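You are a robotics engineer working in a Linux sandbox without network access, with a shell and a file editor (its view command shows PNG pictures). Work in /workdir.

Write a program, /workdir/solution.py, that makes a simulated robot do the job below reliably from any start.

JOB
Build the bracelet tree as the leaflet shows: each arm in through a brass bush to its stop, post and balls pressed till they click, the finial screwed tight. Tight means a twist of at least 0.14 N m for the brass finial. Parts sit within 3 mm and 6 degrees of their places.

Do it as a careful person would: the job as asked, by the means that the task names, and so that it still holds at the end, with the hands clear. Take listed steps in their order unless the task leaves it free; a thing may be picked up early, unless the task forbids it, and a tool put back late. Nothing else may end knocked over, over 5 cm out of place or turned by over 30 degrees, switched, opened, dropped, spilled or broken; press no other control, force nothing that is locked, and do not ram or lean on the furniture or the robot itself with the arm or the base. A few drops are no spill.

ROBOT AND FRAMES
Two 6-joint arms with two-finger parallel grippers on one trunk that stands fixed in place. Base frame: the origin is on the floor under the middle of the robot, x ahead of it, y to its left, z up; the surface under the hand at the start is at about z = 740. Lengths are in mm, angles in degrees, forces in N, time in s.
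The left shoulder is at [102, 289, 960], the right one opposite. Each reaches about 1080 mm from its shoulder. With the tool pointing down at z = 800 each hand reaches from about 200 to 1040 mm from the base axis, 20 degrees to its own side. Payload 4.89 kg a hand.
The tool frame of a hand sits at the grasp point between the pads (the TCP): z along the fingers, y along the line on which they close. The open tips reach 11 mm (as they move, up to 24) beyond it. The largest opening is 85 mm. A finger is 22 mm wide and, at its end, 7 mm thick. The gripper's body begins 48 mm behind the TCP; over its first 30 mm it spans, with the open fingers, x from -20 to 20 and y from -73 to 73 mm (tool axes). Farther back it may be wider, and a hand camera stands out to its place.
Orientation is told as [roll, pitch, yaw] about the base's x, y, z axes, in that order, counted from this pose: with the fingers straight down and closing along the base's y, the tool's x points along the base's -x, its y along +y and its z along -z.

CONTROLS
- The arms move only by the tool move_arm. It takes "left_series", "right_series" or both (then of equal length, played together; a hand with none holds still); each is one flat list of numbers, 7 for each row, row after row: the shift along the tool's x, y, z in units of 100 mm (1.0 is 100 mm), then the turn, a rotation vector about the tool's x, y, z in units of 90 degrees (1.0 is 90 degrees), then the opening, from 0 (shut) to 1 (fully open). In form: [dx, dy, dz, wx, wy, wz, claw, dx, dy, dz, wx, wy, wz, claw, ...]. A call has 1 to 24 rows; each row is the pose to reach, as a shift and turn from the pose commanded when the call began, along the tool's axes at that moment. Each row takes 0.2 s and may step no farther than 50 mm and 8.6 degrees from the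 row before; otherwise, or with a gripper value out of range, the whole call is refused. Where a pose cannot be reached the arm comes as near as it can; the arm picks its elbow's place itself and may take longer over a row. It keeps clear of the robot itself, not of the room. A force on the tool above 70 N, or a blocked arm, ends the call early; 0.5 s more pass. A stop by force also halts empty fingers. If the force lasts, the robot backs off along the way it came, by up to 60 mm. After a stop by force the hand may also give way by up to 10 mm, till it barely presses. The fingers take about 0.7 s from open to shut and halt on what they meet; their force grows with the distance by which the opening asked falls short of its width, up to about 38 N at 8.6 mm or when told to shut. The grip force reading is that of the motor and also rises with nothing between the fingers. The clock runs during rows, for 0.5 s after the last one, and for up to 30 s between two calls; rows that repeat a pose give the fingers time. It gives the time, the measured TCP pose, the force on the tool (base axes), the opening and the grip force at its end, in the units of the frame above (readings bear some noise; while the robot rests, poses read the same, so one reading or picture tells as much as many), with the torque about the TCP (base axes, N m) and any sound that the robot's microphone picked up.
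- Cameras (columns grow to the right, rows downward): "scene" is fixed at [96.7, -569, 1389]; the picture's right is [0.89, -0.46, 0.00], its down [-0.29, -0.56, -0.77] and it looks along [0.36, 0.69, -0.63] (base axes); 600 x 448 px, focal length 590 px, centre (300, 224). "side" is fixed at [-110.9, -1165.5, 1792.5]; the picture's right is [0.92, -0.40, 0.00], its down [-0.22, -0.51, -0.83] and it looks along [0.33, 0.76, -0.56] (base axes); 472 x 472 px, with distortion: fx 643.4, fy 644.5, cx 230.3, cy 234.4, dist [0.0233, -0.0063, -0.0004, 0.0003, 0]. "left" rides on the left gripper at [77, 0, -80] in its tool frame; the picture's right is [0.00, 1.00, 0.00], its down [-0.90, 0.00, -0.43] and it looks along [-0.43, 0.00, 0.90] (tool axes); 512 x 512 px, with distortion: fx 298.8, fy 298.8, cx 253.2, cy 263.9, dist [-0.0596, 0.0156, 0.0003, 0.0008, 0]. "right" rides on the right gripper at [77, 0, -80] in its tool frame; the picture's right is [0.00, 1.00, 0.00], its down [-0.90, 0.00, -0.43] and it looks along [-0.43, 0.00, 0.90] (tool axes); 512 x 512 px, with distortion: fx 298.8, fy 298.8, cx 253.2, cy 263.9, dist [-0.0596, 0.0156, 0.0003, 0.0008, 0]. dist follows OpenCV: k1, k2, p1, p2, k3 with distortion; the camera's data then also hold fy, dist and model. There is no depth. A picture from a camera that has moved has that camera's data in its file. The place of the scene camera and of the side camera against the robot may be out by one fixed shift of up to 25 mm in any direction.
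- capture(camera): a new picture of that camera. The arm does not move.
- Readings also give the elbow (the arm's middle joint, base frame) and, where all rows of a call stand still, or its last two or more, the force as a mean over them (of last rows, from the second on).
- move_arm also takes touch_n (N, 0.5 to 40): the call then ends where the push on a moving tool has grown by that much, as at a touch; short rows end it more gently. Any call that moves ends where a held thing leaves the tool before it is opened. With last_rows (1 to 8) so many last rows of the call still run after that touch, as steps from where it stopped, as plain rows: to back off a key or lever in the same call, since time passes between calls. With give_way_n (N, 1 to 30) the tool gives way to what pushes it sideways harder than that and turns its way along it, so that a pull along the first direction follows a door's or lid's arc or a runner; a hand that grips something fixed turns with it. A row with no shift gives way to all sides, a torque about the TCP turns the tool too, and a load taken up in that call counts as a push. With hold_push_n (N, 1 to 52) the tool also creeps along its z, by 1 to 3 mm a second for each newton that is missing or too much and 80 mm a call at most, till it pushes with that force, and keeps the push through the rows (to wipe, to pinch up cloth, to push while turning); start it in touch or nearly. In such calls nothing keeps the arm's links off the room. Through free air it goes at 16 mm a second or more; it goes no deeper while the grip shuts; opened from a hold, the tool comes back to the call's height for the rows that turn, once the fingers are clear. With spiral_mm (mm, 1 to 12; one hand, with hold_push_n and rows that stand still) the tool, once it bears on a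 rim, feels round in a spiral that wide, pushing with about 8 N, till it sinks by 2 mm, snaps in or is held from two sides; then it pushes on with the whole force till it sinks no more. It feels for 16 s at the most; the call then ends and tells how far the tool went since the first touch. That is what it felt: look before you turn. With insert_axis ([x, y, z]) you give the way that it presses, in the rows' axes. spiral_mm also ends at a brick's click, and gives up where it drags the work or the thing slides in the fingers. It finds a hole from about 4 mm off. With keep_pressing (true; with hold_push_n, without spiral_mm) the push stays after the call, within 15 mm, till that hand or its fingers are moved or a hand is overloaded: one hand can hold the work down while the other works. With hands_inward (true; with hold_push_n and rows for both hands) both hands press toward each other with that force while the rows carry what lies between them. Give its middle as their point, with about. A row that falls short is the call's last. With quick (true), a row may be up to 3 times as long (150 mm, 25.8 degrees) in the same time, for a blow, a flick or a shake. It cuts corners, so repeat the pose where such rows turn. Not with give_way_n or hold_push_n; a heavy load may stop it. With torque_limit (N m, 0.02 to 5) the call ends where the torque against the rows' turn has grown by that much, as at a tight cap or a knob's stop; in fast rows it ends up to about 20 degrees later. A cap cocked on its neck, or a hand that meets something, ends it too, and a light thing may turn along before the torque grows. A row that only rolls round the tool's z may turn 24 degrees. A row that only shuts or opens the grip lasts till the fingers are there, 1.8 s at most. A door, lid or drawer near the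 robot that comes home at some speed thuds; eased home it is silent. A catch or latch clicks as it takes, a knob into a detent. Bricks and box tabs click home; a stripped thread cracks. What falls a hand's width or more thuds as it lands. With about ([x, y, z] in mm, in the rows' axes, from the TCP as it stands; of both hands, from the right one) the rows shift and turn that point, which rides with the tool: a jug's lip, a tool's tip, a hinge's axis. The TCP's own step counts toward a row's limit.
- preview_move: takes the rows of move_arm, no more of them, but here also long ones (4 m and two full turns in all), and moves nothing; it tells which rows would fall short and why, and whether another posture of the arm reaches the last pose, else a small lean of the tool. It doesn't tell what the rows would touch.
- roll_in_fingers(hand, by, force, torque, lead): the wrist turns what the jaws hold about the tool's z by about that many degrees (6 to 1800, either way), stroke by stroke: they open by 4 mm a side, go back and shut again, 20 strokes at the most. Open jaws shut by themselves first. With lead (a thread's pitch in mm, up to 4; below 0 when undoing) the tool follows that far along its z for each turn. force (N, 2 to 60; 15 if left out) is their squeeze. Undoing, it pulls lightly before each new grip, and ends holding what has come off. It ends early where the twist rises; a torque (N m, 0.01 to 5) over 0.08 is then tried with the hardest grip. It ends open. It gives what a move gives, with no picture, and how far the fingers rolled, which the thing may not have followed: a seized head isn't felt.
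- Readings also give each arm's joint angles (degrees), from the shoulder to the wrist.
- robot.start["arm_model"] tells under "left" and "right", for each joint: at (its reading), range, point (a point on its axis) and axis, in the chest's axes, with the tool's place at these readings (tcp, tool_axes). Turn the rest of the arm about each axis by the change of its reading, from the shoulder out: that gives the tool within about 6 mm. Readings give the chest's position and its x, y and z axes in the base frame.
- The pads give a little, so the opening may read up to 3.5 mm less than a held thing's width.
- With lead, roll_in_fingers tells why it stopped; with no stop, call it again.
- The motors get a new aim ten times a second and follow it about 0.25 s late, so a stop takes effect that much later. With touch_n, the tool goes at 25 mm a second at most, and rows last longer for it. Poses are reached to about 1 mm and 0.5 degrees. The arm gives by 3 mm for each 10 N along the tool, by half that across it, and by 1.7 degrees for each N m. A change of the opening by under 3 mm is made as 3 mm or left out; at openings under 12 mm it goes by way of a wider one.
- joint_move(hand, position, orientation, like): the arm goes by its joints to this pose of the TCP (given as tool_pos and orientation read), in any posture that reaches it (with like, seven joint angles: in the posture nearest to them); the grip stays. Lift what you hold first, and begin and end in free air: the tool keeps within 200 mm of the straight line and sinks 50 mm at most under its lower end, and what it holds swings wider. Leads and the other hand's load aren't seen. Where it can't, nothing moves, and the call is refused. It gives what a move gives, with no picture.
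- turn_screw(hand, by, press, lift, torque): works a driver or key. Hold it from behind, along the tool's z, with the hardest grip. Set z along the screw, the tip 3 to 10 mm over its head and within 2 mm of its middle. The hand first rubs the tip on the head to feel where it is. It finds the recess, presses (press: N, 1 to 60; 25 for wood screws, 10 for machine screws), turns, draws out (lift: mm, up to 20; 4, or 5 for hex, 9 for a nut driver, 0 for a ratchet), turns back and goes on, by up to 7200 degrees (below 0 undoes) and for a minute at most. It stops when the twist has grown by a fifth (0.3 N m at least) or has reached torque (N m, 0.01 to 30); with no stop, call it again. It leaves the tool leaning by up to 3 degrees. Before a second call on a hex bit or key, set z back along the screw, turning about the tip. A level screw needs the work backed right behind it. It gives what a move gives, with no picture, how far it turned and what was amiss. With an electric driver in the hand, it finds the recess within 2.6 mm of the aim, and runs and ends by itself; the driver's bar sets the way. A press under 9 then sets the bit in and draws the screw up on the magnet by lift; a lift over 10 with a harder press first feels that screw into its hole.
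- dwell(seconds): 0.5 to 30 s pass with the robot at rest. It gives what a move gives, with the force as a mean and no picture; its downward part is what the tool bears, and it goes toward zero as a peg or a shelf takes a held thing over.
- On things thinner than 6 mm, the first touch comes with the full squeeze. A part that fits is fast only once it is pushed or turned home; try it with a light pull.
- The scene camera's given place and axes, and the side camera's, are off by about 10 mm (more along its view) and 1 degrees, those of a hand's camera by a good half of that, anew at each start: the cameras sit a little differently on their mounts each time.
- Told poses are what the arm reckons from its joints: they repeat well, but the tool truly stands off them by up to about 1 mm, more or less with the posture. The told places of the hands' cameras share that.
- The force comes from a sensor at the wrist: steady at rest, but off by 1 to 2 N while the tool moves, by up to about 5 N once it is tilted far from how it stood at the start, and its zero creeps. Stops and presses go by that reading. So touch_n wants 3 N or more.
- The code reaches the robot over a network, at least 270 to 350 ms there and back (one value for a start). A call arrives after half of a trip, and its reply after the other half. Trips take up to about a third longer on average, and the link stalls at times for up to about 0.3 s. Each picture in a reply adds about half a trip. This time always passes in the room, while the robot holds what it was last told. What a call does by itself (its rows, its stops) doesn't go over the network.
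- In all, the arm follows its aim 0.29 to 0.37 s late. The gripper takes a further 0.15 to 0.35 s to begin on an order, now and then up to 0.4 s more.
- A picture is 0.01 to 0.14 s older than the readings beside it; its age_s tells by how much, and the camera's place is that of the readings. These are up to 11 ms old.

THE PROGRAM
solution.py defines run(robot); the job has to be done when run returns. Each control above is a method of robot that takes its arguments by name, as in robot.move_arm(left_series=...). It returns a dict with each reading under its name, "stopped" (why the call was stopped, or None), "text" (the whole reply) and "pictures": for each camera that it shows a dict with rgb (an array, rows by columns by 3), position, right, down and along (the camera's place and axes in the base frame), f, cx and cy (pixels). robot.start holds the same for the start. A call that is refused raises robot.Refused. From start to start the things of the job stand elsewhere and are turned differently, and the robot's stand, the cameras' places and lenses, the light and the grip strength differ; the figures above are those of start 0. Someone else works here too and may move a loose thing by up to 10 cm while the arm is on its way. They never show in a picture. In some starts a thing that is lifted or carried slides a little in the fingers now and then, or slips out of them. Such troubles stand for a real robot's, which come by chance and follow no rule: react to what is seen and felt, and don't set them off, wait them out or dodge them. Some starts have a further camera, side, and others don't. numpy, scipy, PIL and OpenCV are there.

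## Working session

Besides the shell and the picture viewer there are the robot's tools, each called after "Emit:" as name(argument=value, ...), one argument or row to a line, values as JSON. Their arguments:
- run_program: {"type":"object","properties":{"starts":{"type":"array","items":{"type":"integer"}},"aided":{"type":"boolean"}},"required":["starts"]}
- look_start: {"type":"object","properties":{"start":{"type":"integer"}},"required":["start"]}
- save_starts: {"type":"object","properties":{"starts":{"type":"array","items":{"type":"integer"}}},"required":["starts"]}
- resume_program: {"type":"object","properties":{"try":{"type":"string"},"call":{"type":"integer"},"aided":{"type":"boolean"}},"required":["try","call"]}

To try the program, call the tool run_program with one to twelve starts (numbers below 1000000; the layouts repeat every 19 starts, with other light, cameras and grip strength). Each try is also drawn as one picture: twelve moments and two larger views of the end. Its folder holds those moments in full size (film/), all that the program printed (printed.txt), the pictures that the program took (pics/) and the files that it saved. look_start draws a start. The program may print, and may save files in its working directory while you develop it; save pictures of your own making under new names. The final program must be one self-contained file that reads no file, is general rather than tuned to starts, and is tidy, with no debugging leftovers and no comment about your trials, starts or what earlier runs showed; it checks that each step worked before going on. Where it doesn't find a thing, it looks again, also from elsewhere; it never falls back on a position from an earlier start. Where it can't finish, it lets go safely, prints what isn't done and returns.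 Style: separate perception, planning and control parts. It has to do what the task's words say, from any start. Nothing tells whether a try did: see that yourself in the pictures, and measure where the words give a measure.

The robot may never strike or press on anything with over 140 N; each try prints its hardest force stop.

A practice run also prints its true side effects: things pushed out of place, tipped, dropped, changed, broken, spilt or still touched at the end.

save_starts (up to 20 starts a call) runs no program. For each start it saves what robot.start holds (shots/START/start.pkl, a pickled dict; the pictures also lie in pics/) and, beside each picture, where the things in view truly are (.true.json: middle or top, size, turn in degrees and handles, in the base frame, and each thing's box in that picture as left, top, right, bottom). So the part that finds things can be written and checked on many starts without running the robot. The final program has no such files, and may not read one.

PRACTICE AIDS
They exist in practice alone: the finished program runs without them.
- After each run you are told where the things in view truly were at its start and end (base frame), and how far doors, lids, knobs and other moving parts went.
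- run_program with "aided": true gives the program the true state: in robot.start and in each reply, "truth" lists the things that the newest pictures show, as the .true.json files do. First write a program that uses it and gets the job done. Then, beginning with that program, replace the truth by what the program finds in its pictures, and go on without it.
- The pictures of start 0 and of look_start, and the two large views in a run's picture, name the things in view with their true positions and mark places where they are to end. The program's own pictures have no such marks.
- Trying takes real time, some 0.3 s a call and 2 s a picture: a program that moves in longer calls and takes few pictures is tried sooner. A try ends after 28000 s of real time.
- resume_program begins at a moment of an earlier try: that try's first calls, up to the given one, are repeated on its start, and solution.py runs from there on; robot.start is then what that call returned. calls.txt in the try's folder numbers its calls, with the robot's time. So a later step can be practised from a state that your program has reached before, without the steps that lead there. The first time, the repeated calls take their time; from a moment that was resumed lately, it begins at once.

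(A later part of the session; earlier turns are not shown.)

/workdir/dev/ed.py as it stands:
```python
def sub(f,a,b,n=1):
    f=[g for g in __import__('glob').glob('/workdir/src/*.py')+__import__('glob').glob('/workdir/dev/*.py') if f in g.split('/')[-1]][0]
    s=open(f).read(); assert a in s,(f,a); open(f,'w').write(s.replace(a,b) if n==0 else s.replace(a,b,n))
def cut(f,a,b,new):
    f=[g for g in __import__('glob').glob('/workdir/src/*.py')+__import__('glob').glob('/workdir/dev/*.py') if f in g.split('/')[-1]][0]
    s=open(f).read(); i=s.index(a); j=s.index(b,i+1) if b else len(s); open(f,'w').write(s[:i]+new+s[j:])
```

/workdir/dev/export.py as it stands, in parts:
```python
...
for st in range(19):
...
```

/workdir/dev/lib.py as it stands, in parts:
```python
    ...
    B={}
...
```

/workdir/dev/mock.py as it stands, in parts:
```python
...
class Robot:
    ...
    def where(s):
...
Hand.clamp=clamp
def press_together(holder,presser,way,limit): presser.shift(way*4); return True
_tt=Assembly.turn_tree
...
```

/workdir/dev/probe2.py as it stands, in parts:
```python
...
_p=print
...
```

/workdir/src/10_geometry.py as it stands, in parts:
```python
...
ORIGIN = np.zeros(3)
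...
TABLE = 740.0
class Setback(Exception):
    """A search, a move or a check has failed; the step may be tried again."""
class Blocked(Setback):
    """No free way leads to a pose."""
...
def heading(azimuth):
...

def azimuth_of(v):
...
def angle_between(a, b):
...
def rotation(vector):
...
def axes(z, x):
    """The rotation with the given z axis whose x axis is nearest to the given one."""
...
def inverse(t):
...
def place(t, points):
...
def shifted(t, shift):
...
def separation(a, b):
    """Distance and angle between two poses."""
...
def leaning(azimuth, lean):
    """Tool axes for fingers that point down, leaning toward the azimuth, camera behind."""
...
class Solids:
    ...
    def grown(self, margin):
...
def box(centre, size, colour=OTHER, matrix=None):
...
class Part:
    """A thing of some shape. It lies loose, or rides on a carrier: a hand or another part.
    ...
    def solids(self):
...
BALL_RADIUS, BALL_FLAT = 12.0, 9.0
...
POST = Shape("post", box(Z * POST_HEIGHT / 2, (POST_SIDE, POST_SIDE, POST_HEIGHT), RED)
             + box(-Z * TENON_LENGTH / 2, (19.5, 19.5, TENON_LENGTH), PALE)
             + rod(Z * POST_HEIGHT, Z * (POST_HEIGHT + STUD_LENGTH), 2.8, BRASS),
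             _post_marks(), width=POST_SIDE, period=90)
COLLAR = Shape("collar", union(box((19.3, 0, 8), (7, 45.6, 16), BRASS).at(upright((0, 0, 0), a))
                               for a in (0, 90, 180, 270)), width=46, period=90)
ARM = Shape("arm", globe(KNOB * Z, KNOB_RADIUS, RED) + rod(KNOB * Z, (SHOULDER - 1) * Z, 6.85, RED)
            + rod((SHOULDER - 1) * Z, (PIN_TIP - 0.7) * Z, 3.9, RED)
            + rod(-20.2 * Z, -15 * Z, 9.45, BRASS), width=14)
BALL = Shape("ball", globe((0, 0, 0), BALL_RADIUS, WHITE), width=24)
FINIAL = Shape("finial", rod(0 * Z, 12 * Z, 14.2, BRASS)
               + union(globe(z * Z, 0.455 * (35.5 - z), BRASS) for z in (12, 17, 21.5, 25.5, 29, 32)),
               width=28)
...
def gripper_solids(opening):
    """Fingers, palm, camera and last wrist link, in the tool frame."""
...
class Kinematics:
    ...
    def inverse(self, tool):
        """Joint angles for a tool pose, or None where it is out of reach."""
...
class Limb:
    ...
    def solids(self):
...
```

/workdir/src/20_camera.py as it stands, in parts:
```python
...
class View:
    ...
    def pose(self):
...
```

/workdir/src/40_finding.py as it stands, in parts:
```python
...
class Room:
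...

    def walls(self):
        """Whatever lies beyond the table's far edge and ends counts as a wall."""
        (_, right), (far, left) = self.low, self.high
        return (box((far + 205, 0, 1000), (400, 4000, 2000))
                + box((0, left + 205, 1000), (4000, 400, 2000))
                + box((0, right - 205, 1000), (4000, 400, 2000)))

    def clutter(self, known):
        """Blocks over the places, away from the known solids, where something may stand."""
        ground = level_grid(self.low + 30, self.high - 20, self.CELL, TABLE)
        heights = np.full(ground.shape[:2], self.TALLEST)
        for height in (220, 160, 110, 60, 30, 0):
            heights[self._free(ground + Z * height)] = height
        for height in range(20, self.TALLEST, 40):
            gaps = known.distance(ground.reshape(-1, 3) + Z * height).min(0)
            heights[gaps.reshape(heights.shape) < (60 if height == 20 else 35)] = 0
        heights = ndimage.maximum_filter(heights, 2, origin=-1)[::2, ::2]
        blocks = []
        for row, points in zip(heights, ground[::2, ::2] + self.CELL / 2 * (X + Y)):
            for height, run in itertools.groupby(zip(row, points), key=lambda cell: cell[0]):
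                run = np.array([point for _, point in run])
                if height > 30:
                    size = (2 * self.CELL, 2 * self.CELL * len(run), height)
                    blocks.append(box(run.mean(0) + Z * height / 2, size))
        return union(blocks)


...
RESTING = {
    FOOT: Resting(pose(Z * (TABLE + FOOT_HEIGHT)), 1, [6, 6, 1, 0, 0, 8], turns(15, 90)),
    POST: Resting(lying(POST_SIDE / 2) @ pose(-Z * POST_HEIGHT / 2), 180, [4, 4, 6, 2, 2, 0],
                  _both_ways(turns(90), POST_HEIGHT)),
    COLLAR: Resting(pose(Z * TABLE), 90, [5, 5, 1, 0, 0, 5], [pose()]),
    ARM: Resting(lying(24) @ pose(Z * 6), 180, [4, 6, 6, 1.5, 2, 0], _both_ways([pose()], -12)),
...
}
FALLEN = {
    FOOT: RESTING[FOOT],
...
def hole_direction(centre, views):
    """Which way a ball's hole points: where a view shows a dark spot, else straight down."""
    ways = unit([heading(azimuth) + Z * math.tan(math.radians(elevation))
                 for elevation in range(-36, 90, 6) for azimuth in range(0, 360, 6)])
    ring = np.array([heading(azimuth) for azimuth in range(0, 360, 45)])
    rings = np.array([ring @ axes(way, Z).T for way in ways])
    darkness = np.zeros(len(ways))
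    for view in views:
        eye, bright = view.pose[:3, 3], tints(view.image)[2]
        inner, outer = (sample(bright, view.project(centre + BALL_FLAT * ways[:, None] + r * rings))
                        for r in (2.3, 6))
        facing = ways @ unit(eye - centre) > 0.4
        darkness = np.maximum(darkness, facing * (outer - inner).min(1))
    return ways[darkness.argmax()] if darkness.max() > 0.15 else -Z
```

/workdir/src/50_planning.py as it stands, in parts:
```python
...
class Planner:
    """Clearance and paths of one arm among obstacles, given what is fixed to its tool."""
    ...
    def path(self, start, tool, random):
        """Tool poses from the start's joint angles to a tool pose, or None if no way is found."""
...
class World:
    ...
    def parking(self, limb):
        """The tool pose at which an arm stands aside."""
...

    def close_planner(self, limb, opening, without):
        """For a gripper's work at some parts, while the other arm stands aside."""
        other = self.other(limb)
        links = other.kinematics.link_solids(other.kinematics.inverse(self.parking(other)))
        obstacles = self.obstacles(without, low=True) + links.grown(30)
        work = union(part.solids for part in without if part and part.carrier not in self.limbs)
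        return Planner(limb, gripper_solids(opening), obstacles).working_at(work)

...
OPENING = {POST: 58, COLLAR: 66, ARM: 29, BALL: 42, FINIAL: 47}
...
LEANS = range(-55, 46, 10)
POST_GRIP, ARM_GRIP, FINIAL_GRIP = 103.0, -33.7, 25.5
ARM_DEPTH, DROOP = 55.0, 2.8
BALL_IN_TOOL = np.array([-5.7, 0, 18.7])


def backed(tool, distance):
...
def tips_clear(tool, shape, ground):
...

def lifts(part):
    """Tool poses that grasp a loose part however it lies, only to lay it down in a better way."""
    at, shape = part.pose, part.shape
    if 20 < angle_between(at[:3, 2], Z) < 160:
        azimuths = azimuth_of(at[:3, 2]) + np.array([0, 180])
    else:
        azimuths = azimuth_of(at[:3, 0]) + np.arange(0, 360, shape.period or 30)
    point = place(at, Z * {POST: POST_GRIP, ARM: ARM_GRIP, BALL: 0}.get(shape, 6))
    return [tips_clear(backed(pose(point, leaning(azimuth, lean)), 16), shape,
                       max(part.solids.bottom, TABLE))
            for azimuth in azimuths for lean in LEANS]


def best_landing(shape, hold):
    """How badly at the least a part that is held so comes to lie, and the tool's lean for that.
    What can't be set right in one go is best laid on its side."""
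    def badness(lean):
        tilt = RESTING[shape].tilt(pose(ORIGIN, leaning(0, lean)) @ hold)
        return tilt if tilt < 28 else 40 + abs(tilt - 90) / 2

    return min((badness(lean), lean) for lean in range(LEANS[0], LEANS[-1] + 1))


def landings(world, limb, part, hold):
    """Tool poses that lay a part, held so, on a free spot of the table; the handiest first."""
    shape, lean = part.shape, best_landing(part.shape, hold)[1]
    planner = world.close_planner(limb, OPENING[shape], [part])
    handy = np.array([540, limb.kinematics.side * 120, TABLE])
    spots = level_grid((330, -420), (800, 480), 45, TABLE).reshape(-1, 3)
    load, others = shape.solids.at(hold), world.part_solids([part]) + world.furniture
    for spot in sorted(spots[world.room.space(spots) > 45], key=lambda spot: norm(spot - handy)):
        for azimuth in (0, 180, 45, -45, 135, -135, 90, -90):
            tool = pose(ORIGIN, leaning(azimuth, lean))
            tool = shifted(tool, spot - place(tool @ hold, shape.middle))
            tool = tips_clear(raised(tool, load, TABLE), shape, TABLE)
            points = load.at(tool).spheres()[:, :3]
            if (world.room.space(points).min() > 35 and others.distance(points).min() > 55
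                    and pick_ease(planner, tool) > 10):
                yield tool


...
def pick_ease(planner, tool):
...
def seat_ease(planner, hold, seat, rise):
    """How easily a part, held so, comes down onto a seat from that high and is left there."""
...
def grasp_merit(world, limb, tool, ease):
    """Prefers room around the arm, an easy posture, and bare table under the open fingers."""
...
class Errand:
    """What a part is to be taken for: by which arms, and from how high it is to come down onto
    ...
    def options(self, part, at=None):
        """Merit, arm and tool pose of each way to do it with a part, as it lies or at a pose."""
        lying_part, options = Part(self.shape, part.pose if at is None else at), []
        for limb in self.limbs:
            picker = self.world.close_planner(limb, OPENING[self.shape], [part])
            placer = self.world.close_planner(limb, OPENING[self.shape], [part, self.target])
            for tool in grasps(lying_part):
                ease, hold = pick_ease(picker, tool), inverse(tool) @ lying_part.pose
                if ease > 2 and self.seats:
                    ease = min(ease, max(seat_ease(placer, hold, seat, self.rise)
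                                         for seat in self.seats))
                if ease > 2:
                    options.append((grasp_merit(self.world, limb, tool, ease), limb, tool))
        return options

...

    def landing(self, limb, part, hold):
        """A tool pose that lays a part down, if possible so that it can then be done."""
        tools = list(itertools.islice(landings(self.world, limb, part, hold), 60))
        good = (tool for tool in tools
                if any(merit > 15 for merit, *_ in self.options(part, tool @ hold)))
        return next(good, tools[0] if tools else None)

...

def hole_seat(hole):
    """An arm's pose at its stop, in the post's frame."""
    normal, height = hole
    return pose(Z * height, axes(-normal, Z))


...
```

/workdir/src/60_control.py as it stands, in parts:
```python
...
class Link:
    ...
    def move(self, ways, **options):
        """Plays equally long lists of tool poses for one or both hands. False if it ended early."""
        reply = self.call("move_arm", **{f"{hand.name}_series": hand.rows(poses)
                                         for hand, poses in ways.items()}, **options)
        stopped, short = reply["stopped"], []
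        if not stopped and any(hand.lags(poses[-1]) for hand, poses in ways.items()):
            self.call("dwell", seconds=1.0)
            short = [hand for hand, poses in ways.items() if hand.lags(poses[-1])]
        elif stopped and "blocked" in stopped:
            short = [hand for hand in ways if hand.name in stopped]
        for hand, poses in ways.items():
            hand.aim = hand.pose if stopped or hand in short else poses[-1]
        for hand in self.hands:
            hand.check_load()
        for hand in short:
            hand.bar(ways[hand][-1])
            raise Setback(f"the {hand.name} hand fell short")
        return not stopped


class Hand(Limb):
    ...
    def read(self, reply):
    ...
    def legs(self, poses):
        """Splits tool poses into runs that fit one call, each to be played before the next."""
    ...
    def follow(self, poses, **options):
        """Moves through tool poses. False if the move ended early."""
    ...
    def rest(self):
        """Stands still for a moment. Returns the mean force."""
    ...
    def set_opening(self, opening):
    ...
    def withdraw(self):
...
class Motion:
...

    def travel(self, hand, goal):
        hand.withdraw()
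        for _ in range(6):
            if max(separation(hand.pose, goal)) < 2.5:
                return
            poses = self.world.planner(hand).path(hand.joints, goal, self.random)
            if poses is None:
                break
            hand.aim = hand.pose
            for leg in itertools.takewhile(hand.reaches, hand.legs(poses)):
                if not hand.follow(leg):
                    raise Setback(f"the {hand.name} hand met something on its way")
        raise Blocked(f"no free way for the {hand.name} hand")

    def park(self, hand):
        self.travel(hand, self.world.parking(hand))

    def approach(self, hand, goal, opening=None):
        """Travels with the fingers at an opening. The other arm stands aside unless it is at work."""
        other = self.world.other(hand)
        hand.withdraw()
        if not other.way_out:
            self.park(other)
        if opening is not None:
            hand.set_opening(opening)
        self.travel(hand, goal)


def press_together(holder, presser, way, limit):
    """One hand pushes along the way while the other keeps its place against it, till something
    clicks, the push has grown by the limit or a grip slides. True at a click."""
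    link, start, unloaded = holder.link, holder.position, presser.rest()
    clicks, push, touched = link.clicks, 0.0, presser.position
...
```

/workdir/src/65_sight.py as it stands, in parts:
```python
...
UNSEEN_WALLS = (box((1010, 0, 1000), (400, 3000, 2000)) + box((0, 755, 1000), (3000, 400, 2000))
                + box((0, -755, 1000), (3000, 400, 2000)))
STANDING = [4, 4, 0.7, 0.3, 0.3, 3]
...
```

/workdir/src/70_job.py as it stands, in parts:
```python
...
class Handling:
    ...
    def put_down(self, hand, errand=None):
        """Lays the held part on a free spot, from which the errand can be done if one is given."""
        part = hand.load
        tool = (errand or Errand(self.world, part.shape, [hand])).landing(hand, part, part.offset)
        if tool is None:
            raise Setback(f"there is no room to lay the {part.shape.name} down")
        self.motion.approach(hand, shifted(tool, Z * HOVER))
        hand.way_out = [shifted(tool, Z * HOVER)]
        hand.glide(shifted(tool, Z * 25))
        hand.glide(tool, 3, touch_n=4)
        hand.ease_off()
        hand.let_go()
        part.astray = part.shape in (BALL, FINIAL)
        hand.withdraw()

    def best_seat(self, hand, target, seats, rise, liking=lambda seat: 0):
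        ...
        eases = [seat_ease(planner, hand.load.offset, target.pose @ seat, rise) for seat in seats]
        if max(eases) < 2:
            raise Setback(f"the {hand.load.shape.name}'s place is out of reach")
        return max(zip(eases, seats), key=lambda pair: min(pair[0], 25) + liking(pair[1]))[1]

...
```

View /workdir/v/a.png

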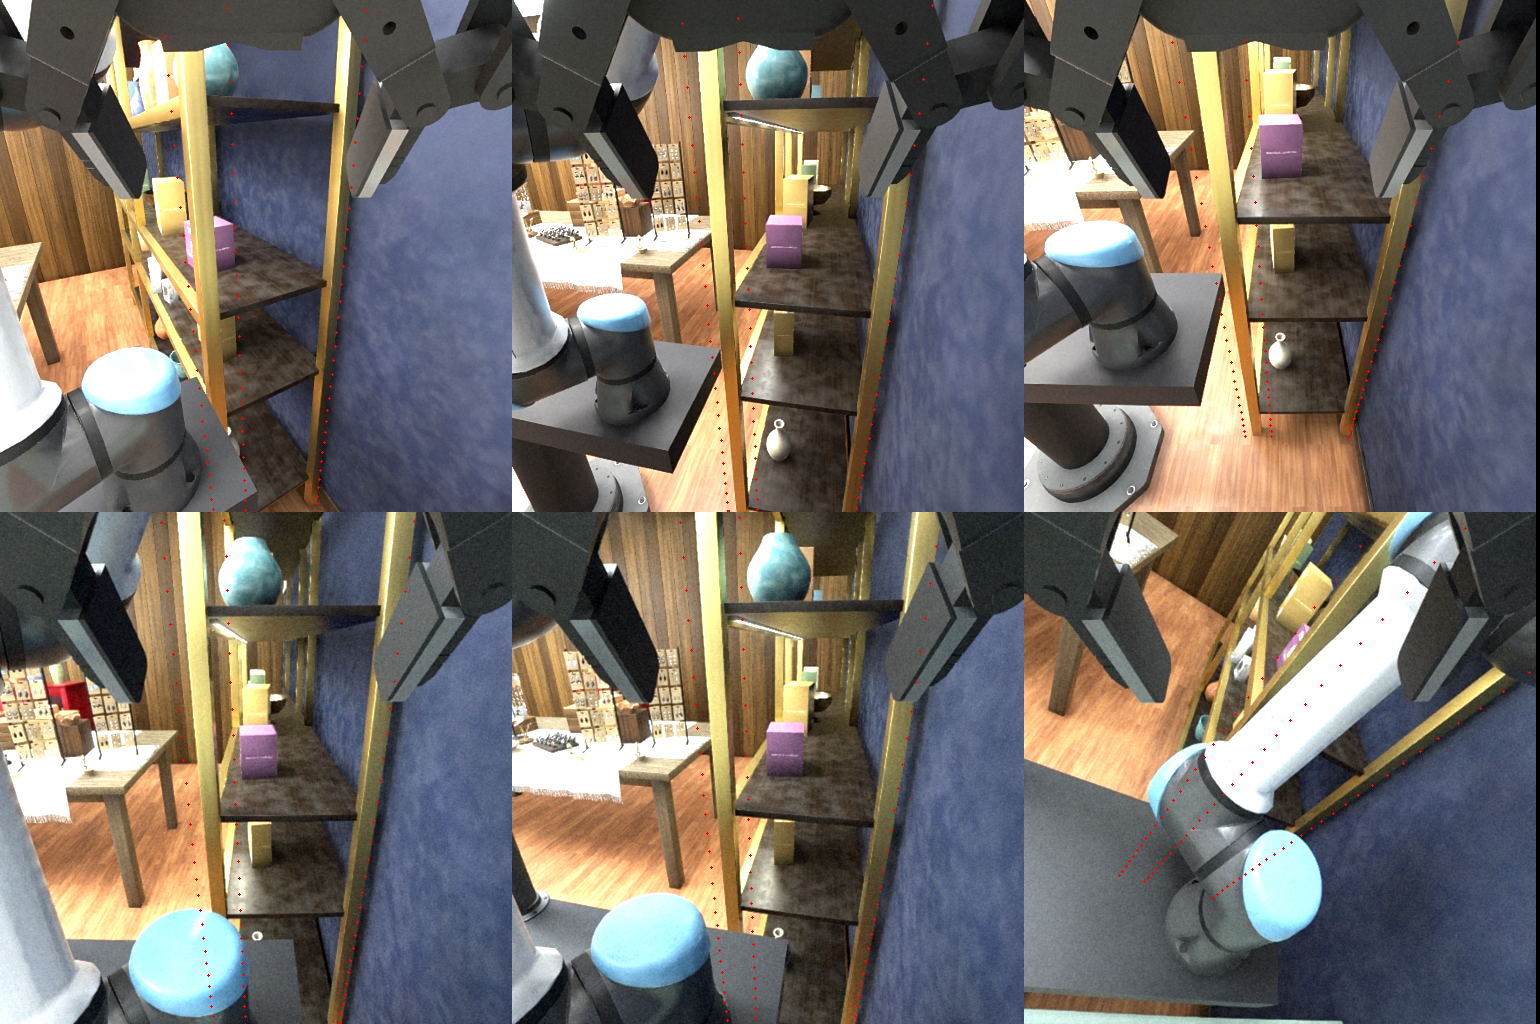

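```bash
cd /workdir; pkill -f dev/mock.py; sleep 1; pkill -f dev/mock.py; export OMP_NUM_THREADS=1 OPENBLAS_NUM_THREADS=1; cat > /tmp/e.py <<'EOF'
exec(open('/workdir/dev/ed.py').read())
cut('40_','    def walls(self):','    def clutter(self','''    def walls(self):
        """Whatever lies beyond the table's far edge and ends counts as a wall, and so do the
        shelves that line the left wall behind the table."""
        (near, right), (far, left) = self.low, self.high
        return (box((far + 205, 0, 1000), (400, 4000, 2000))
                + box((0, left + 205, 1000), (4000, 400, 2000))
                + box((0, right - 205, 1000), (4000, 400, 2000))
                + box((near - 760, left - 180, 1000), (600, 400, 2000)))

''')
sub('65_','''+ box((0, -755, 1000), (3000, 400, 2000)))''','''+ box((0, -755, 1000), (3000, 400, 2000)) + box((-435, 0, 1000), (400, 3000, 2000)))''')
sub('40_','''    return ways[darkness.argmax()] if darkness.max() > 0.15 else -Z
''','''    if darkness.max() < 0.15:
        return -Z
    way = ways[darkness.argmax()]
    tilt = min(BALL_TILTS, key=lambda tilt: abs(tilt - angle_between(way, -Z)))
    return rotation(tilt * heading(azimuth_of(way) - 90)) @ -Z
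''')
sub('40_','''FALLEN = {''','''BALL_TILTS = (60, 90, 120, 152, 180)
FALLEN = {''')
cut('50_','def lifts(part):','def landings(','''def lifts(part):
    """Tool poses that grasp a loose part however it lies, only to lay it down in a better way."""
    at, shape = part.pose, part.shape
    if shape is BALL or 20 < angle_between(at[:3, 2], Z) < 160:
        azimuths = azimuth_of(at[:3, 2]) + np.arange(0, 360, 30 if shape is BALL else 180)
    else:
        azimuths = azimuth_of(at[:3, 0]) + np.arange(0, 360, shape.period or 30)
    ground = max(part.solids.bottom, TABLE)
    return [tips_clear(backed(pose(place(at, Z * grip), leaning(azimuth, lean)), 16), shape, ground)
            for grip in LIFT_GRIPS[shape] for azimuth in azimuths for lean in LEANS]


def best_landing(shape, hold):
    """How badly at the least a part that is held so comes to lie, and the tool's lean for that.
    What can't be set right in one go is best laid on a side on which it stays."""
    leans = np.arange(LEANS[0], LEANS[-1] + 1)
    across, _, along = hold[:3, 2]
    slopes = np.degrees(np.arccos(across * -np.sin(np.radians(leans))
                                  - along * np.cos(np.radians(leans))))
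    tilts = np.abs(slopes - angle_between(RESTING[shape].pose[:3, 2], Z))
    side = 120 if shape is BALL else 90
    badness = np.where(tilts < RIGHTING, tilts, 40 + np.abs(tilts - side) / 2)
    return badness.min(), leans[badness.argmin()]


''')
sub('50_','''POST_GRIP, ARM_GRIP, FINIAL_GRIP = 103.0, -33.7, 25.5
''','''POST_GRIP, ARM_GRIP, FINIAL_GRIP = 103.0, -33.7, 25.5
LIFT_GRIPS = {POST: (POST_GRIP, 150, 50, 200), ARM: (12, 45, -46), COLLAR: (8,), BALL: (0,),
              FINIAL: (6,)}
RIGHTING = 31
''')
cut('50_','    def landing(self, limb','def hole_seat(','''    def lift_options(self, part, at=None):
        """Merit, arm and tool pose of each way to lift a part, as it lies or at a pose."""
        lying_part, options = Part(self.shape, part.pose if at is None else at), []
        for limb in self.world.limbs:
            picker = self.world.close_planner(limb, OPENING[self.shape], [part])
            for tool in lifts(lying_part):
                ease, hold = pick_ease(picker, tool), inverse(tool) @ lying_part.pose
                if ease > 2:
                    off = abs(inverse(hold)[2, 3] - LIFT_GRIPS[self.shape][0]) * (self.shape in LONG)
                    merit = (grasp_merit(self.world, limb, tool, ease) - off / 4
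                             - 2 * max(best_landing(self.shape, hold)[0] - 20, 0))
                    options.append((merit, limb, tool))
        return options

    def lift(self, parts):
        """A part, an arm and a tool pose with which it is lifted and laid down in a better way."""
        options = [(merit, part, limb, tool) for part in parts
                   for merit, limb, tool in self.lift_options(part)]
        for _, part, limb, tool in sorted(options, key=lambda option: -option[0]):
            if next(landings(self.world, limb, part, inverse(tool) @ part.pose), None) is not None:
                return part, limb, tool
        raise Setback(f"the {self.shape.name} can't be grasped where it lies")

    def landing(self, limb):
        """The tool pose that lays the held part down so that it is easy to go on from there."""
        part, best = limb.load, (-math.inf, None)
        righted = best_landing(self.shape, part.offset)[0] < RIGHTING
        for tool in itertools.islice(landings(self.world, limb, part, part.offset), 60):
            at = tool @ part.offset
            options = (self.options(part, settled(self.shape, at)) if righted
                       else self.lift_options(part, at))
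            merit = max((option[0] for option in options), default=-100)
            if merit > best[0]:
                best = merit, tool
            if merit > 15:
                break
        if best[1] is None:
            raise Setback(f"there is no room to lay the {self.shape.name} down")
        return best[1]


''')
sub('50_','RIGHTING = 31\n','LONG, RIGHTING = (POST, ARM), 31\n')
sub('50_','def landings(','''def settled(shape, at):
    """How a part that is let go nearly upright comes to rest."""
    if shape in LONG:
        return at
    up = RESTING[shape].pose[:3, 2]
    level = pose(at[:3, 3], axes(up, at[:3, 0]))
    return shifted(level, Z * (TABLE + (BALL_FLAT if shape is BALL else 0) - level[2, 3]))


def landings(''')
sub('70_','''        tool = (errand or Errand(self.world, part.shape, [hand])).landing(hand, part, part.offset)
        if tool is None:
            raise Setback(f"there is no room to lay the {part.shape.name} down")
''','''        tool = (errand or Errand(self.world, part.shape, [hand])).landing(hand)
''')
sub('70_','''        if max(eases) < 2:
''','''        if max(eases) < 0:
            hand.in_passing = True
''')
sub('50_','''                    ease = min(ease, max(seat_ease(placer, hold, seat, self.rise)
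                                         for seat in self.seats))''','''                    ease = min(ease, max(seat_ease(placer, hold, seat, self.rise) - 3
                                         for seat in self.seats))''')
sub('50_','''    def close_planner(self''','''    def apart(self, limb, tools):
        """Whether an arm at these tool poses stays well away from the other one."""
        planner = Planner(limb, gripper_solids(85), self.other(limb).solids.grown(30))
        return planner.ease(tools) > 10

    def close_planner(self''')
sub('60_','raise Setback(f"the {hand.name} hand fell short")','raise Blocked(f"the {hand.name} hand fell short")')
cut('60_','    def travel(self','def press_together','''    def travel(self, hand, goal):
        hand.withdraw()
        for _ in range(6):
            if max(separation(hand.pose, goal)) < 2.5:
                return
            hand.aim = hand.pose
            poses = self.world.planner(hand).path(hand.joints, goal, self.random) or []
            with contextlib.suppress(Blocked):
                for leg in itertools.takewhile(hand.reaches, hand.legs(poses)):
                    if not hand.follow(leg):
                        raise Setback(f"the {hand.name} hand met something on its way")
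        raise Blocked(f"no free way for the {hand.name} hand")

    def park(self, hand):
        self.travel(hand, self.world.parking(hand))

    def approach(self, hand, goal, opening=None):
        """Travels with the fingers at an opening. The other arm stands aside first, unless it is
        at work, or waits with a part and isn't in the way."""
        other = self.world.other(hand)
        hand.withdraw()
        if opening is not None:
            hand.set_opening(opening)
        if other.load and self.world.apart(hand, [goal, backed(goal, -60)]):
            with contextlib.suppress(Blocked):
                return self.travel(hand, goal)
        if not other.way_out:
            self.park(other)
        return self.travel(hand, goal)


''')
EOF
python3 /tmp/e.py; python3 dev/export.py > /dev/null; cat > /tmp/t.py <<'EOF'
exec(open('/workdir/dev/lib.py').read())
r=np.random.default_rng(0)
for k in range(4):
    h=pose(ORIGIN,Rotation.random(random_state=k).as_matrix())
    for s in (BALL,FINIAL,ARM):
        b,l=best_landing(s,h); _p(s.name,round(b,1),l,round(RESTING[s].tilt(pose(ORIGIN,leaning(0,l))@h),1),end='; ')
_p(rotation(120*heading(30-90))@-Z, heading(30))
EOF
python3 /tmp/t.py; (python3 dev/mock.py "[3,5,6,8]" "[1]" > /tmp/m0.txt 2>&1 & python3 dev/mock.py "[1,2,4,6]" "[2]" > /tmp/m1.txt 2>&1; wait); cat /tmp/m0.txt /tmp/m1.txt | grep -v "slipped\|examine" | cut -c1-200 | head -80
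```

```text
ball 46.4 -55 107.3; finial 40.1 -27 90.2; arm 0.2 -27 0.2; ball 44.2 14 111.6; finial 43.7 -55 82.5; arm 7.5 -55 7.5; ball 12.5 13 12.5; finial 50.9 -55 111.7; arm 21.7 -55 21.7; ball 51.5 45 97.0; finial 40.0 4 90.0; arm 0.0 4 0.0; [0.75 0.43 0.5 ] [0.87 0.5  0.  ]
/workdir/src/50_planning.py:420: RuntimeWarning: invalid value encountered in arccos
  slopes = np.degrees(np.arccos(across * -np.sin(np.radians(leans))
3/1 OK t1883 pics104 cpu66 turns[-21, -90, 90] takers ['l', 'r'] {'room': (1, 3, 'take/pick')}
   [2] DROP post [197.  -30.4 755. ] tilt 0
   [2] laid post by right [ 476.7 -240.   755. ] tilt 0
   [3] DROP collar [374.6   3.4 740. ] tilt 0
   [5] DROP arm [419.2 159.5 751.5] tilt 0
   [9] DROP ball [ 371.  -159.8  752. ] tilt 120
   [13] laid ball by right [ 555.  -150.   755.3] tilt 20
5/1 OK t1872 pics92 cpu50 turns[-91, -90, 84] takers ['l', 'r'] {}
   [2] DROP post [447.2  63.5 755. ] tilt 0
   [2] laid post by left [555.  288.3 755. ] tilt 0
   [6] DROP arm [410.8 601.9 751.5] tilt 0
   [7] laid arm by left [555.  281.7 751.5] tilt 0
   [8] laid arm by left [555.  281.7 751. ] tilt 0
   [9] DROP ball [ 287.5 -123.7  752. ] tilt 0
6/1 OK t2191 pics123 cpu85 turns[110, -90, 90] takers ['l', 'r'] {}
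   [2] DROP post [449.5 -18.3 755. ] tilt 0
   [3] DROP collar [301.3  64.9 740. ] tilt 0
   [7] DROP arm [475.7 227.8 751.5] tilt 0
   [9] DROP ball [ 473.  -187.5  752. ] tilt 180
   [13] laid ball by right [375.  -15.  753.5] tilt 120
   [13] laid ball by left [600. 210. 752.] tilt 120
   [13] laid ball by left [555.  210.  755.3] tilt 20
8/1 OK t2013 pics114 cpu103 turns[-17, -90, 96] takers ['l', 'r'] {}
   [2] DROP post [ 316.7 -307.4  755. ] tilt 0
   [9] DROP ball [441.3 -96.5 752. ] tilt 180
   [13] laid ball by right [ 645. -285.  752.] tilt 180
   [13] laid ball by right [600.  -15.  754.9] tilt 120
   [13] laid ball by left [600.   30.  755.2] tilt 20
/workdir/src/50_planning.py:420: RuntimeWarning: invalid value encountered in arccos
  slopes = np.degrees(np.arccos(across * -np.sin(np.radians(leans))
1/2 OK t2219 pics105 cpu76 turns[92, -90, -85, -85, 90] takers ['l', 'l'] {}
   [2] DROP post [504.3 344.8 755. ] tilt 0
   [2] laid post by left [431.7 255.  755. ] tilt 0
   [3] DROP collar [510.8 469.  740. ] tilt 0
   [4] DROP arm [595.4 514.9 751.5] tilt 0
   [8] laid arm by left [483.9 183.9 751.5] tilt 0
   [9] DROP ball [395.5 545.9 752. ] tilt 0
   [15] DROP finial [554.5 -89.2 758.3] tilt 120
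   [15] laid finial by left [467.9 117.1 749.1] tilt 20
2/2 OK t1995 pics112 cpu74 turns[-126, -90, 90] takers ['l', 'r'] {}
   [3] DROP collar [288.4  -7.4 762.8] tilt 90
   [3] laid collar by left [466.9 433.1 747.8] tilt 20
   [3] laid collar by left [465.  435.  745.6] tilt 0
   [6] DROP arm [439.1 312.  751.5] tilt 0
   [8] laid arm by left [555.  236.7 751.1] tilt 0
   [9] DROP ball [ 436.7 -123.7  752. ] tilt 152
   [13] laid ball by right [ 600. -195.  752.] tilt 120
   [13] laid ball by right [ 600.  -195.   755.3] tilt 20
4/2 OK t1844 pics94 cpu62 turns[-124, -90, 90] takers ['l', 'r'] {}
   [2] DROP post [321.3 -72.2 755. ] tilt 0
   [2] laid post by right [ 602.8 -152.8  755. ] tilt 0
   [3] DROP collar [425.6   9.2 740. ] tilt 0
   [4] DROP arm [574.7 132.3 751.5] tilt 0
   [9] DROP ball [ 527.3 -264.2  752. ] tilt 0
6/2 OK t1818 pics93 cpu63 turns[-70, -90, 90] takers ['l', 'r'] {}
   [2] DROP post [ 285.7 -210.2  755. ] tilt 0
   [3] DROP collar [365.6  46.8 740. ] tilt 0
   [4] DROP arm [555.8 266.6 751.5] tilt 0
   [9] DROP ball [ 508.8 -200.9  752. ] tilt 0
```

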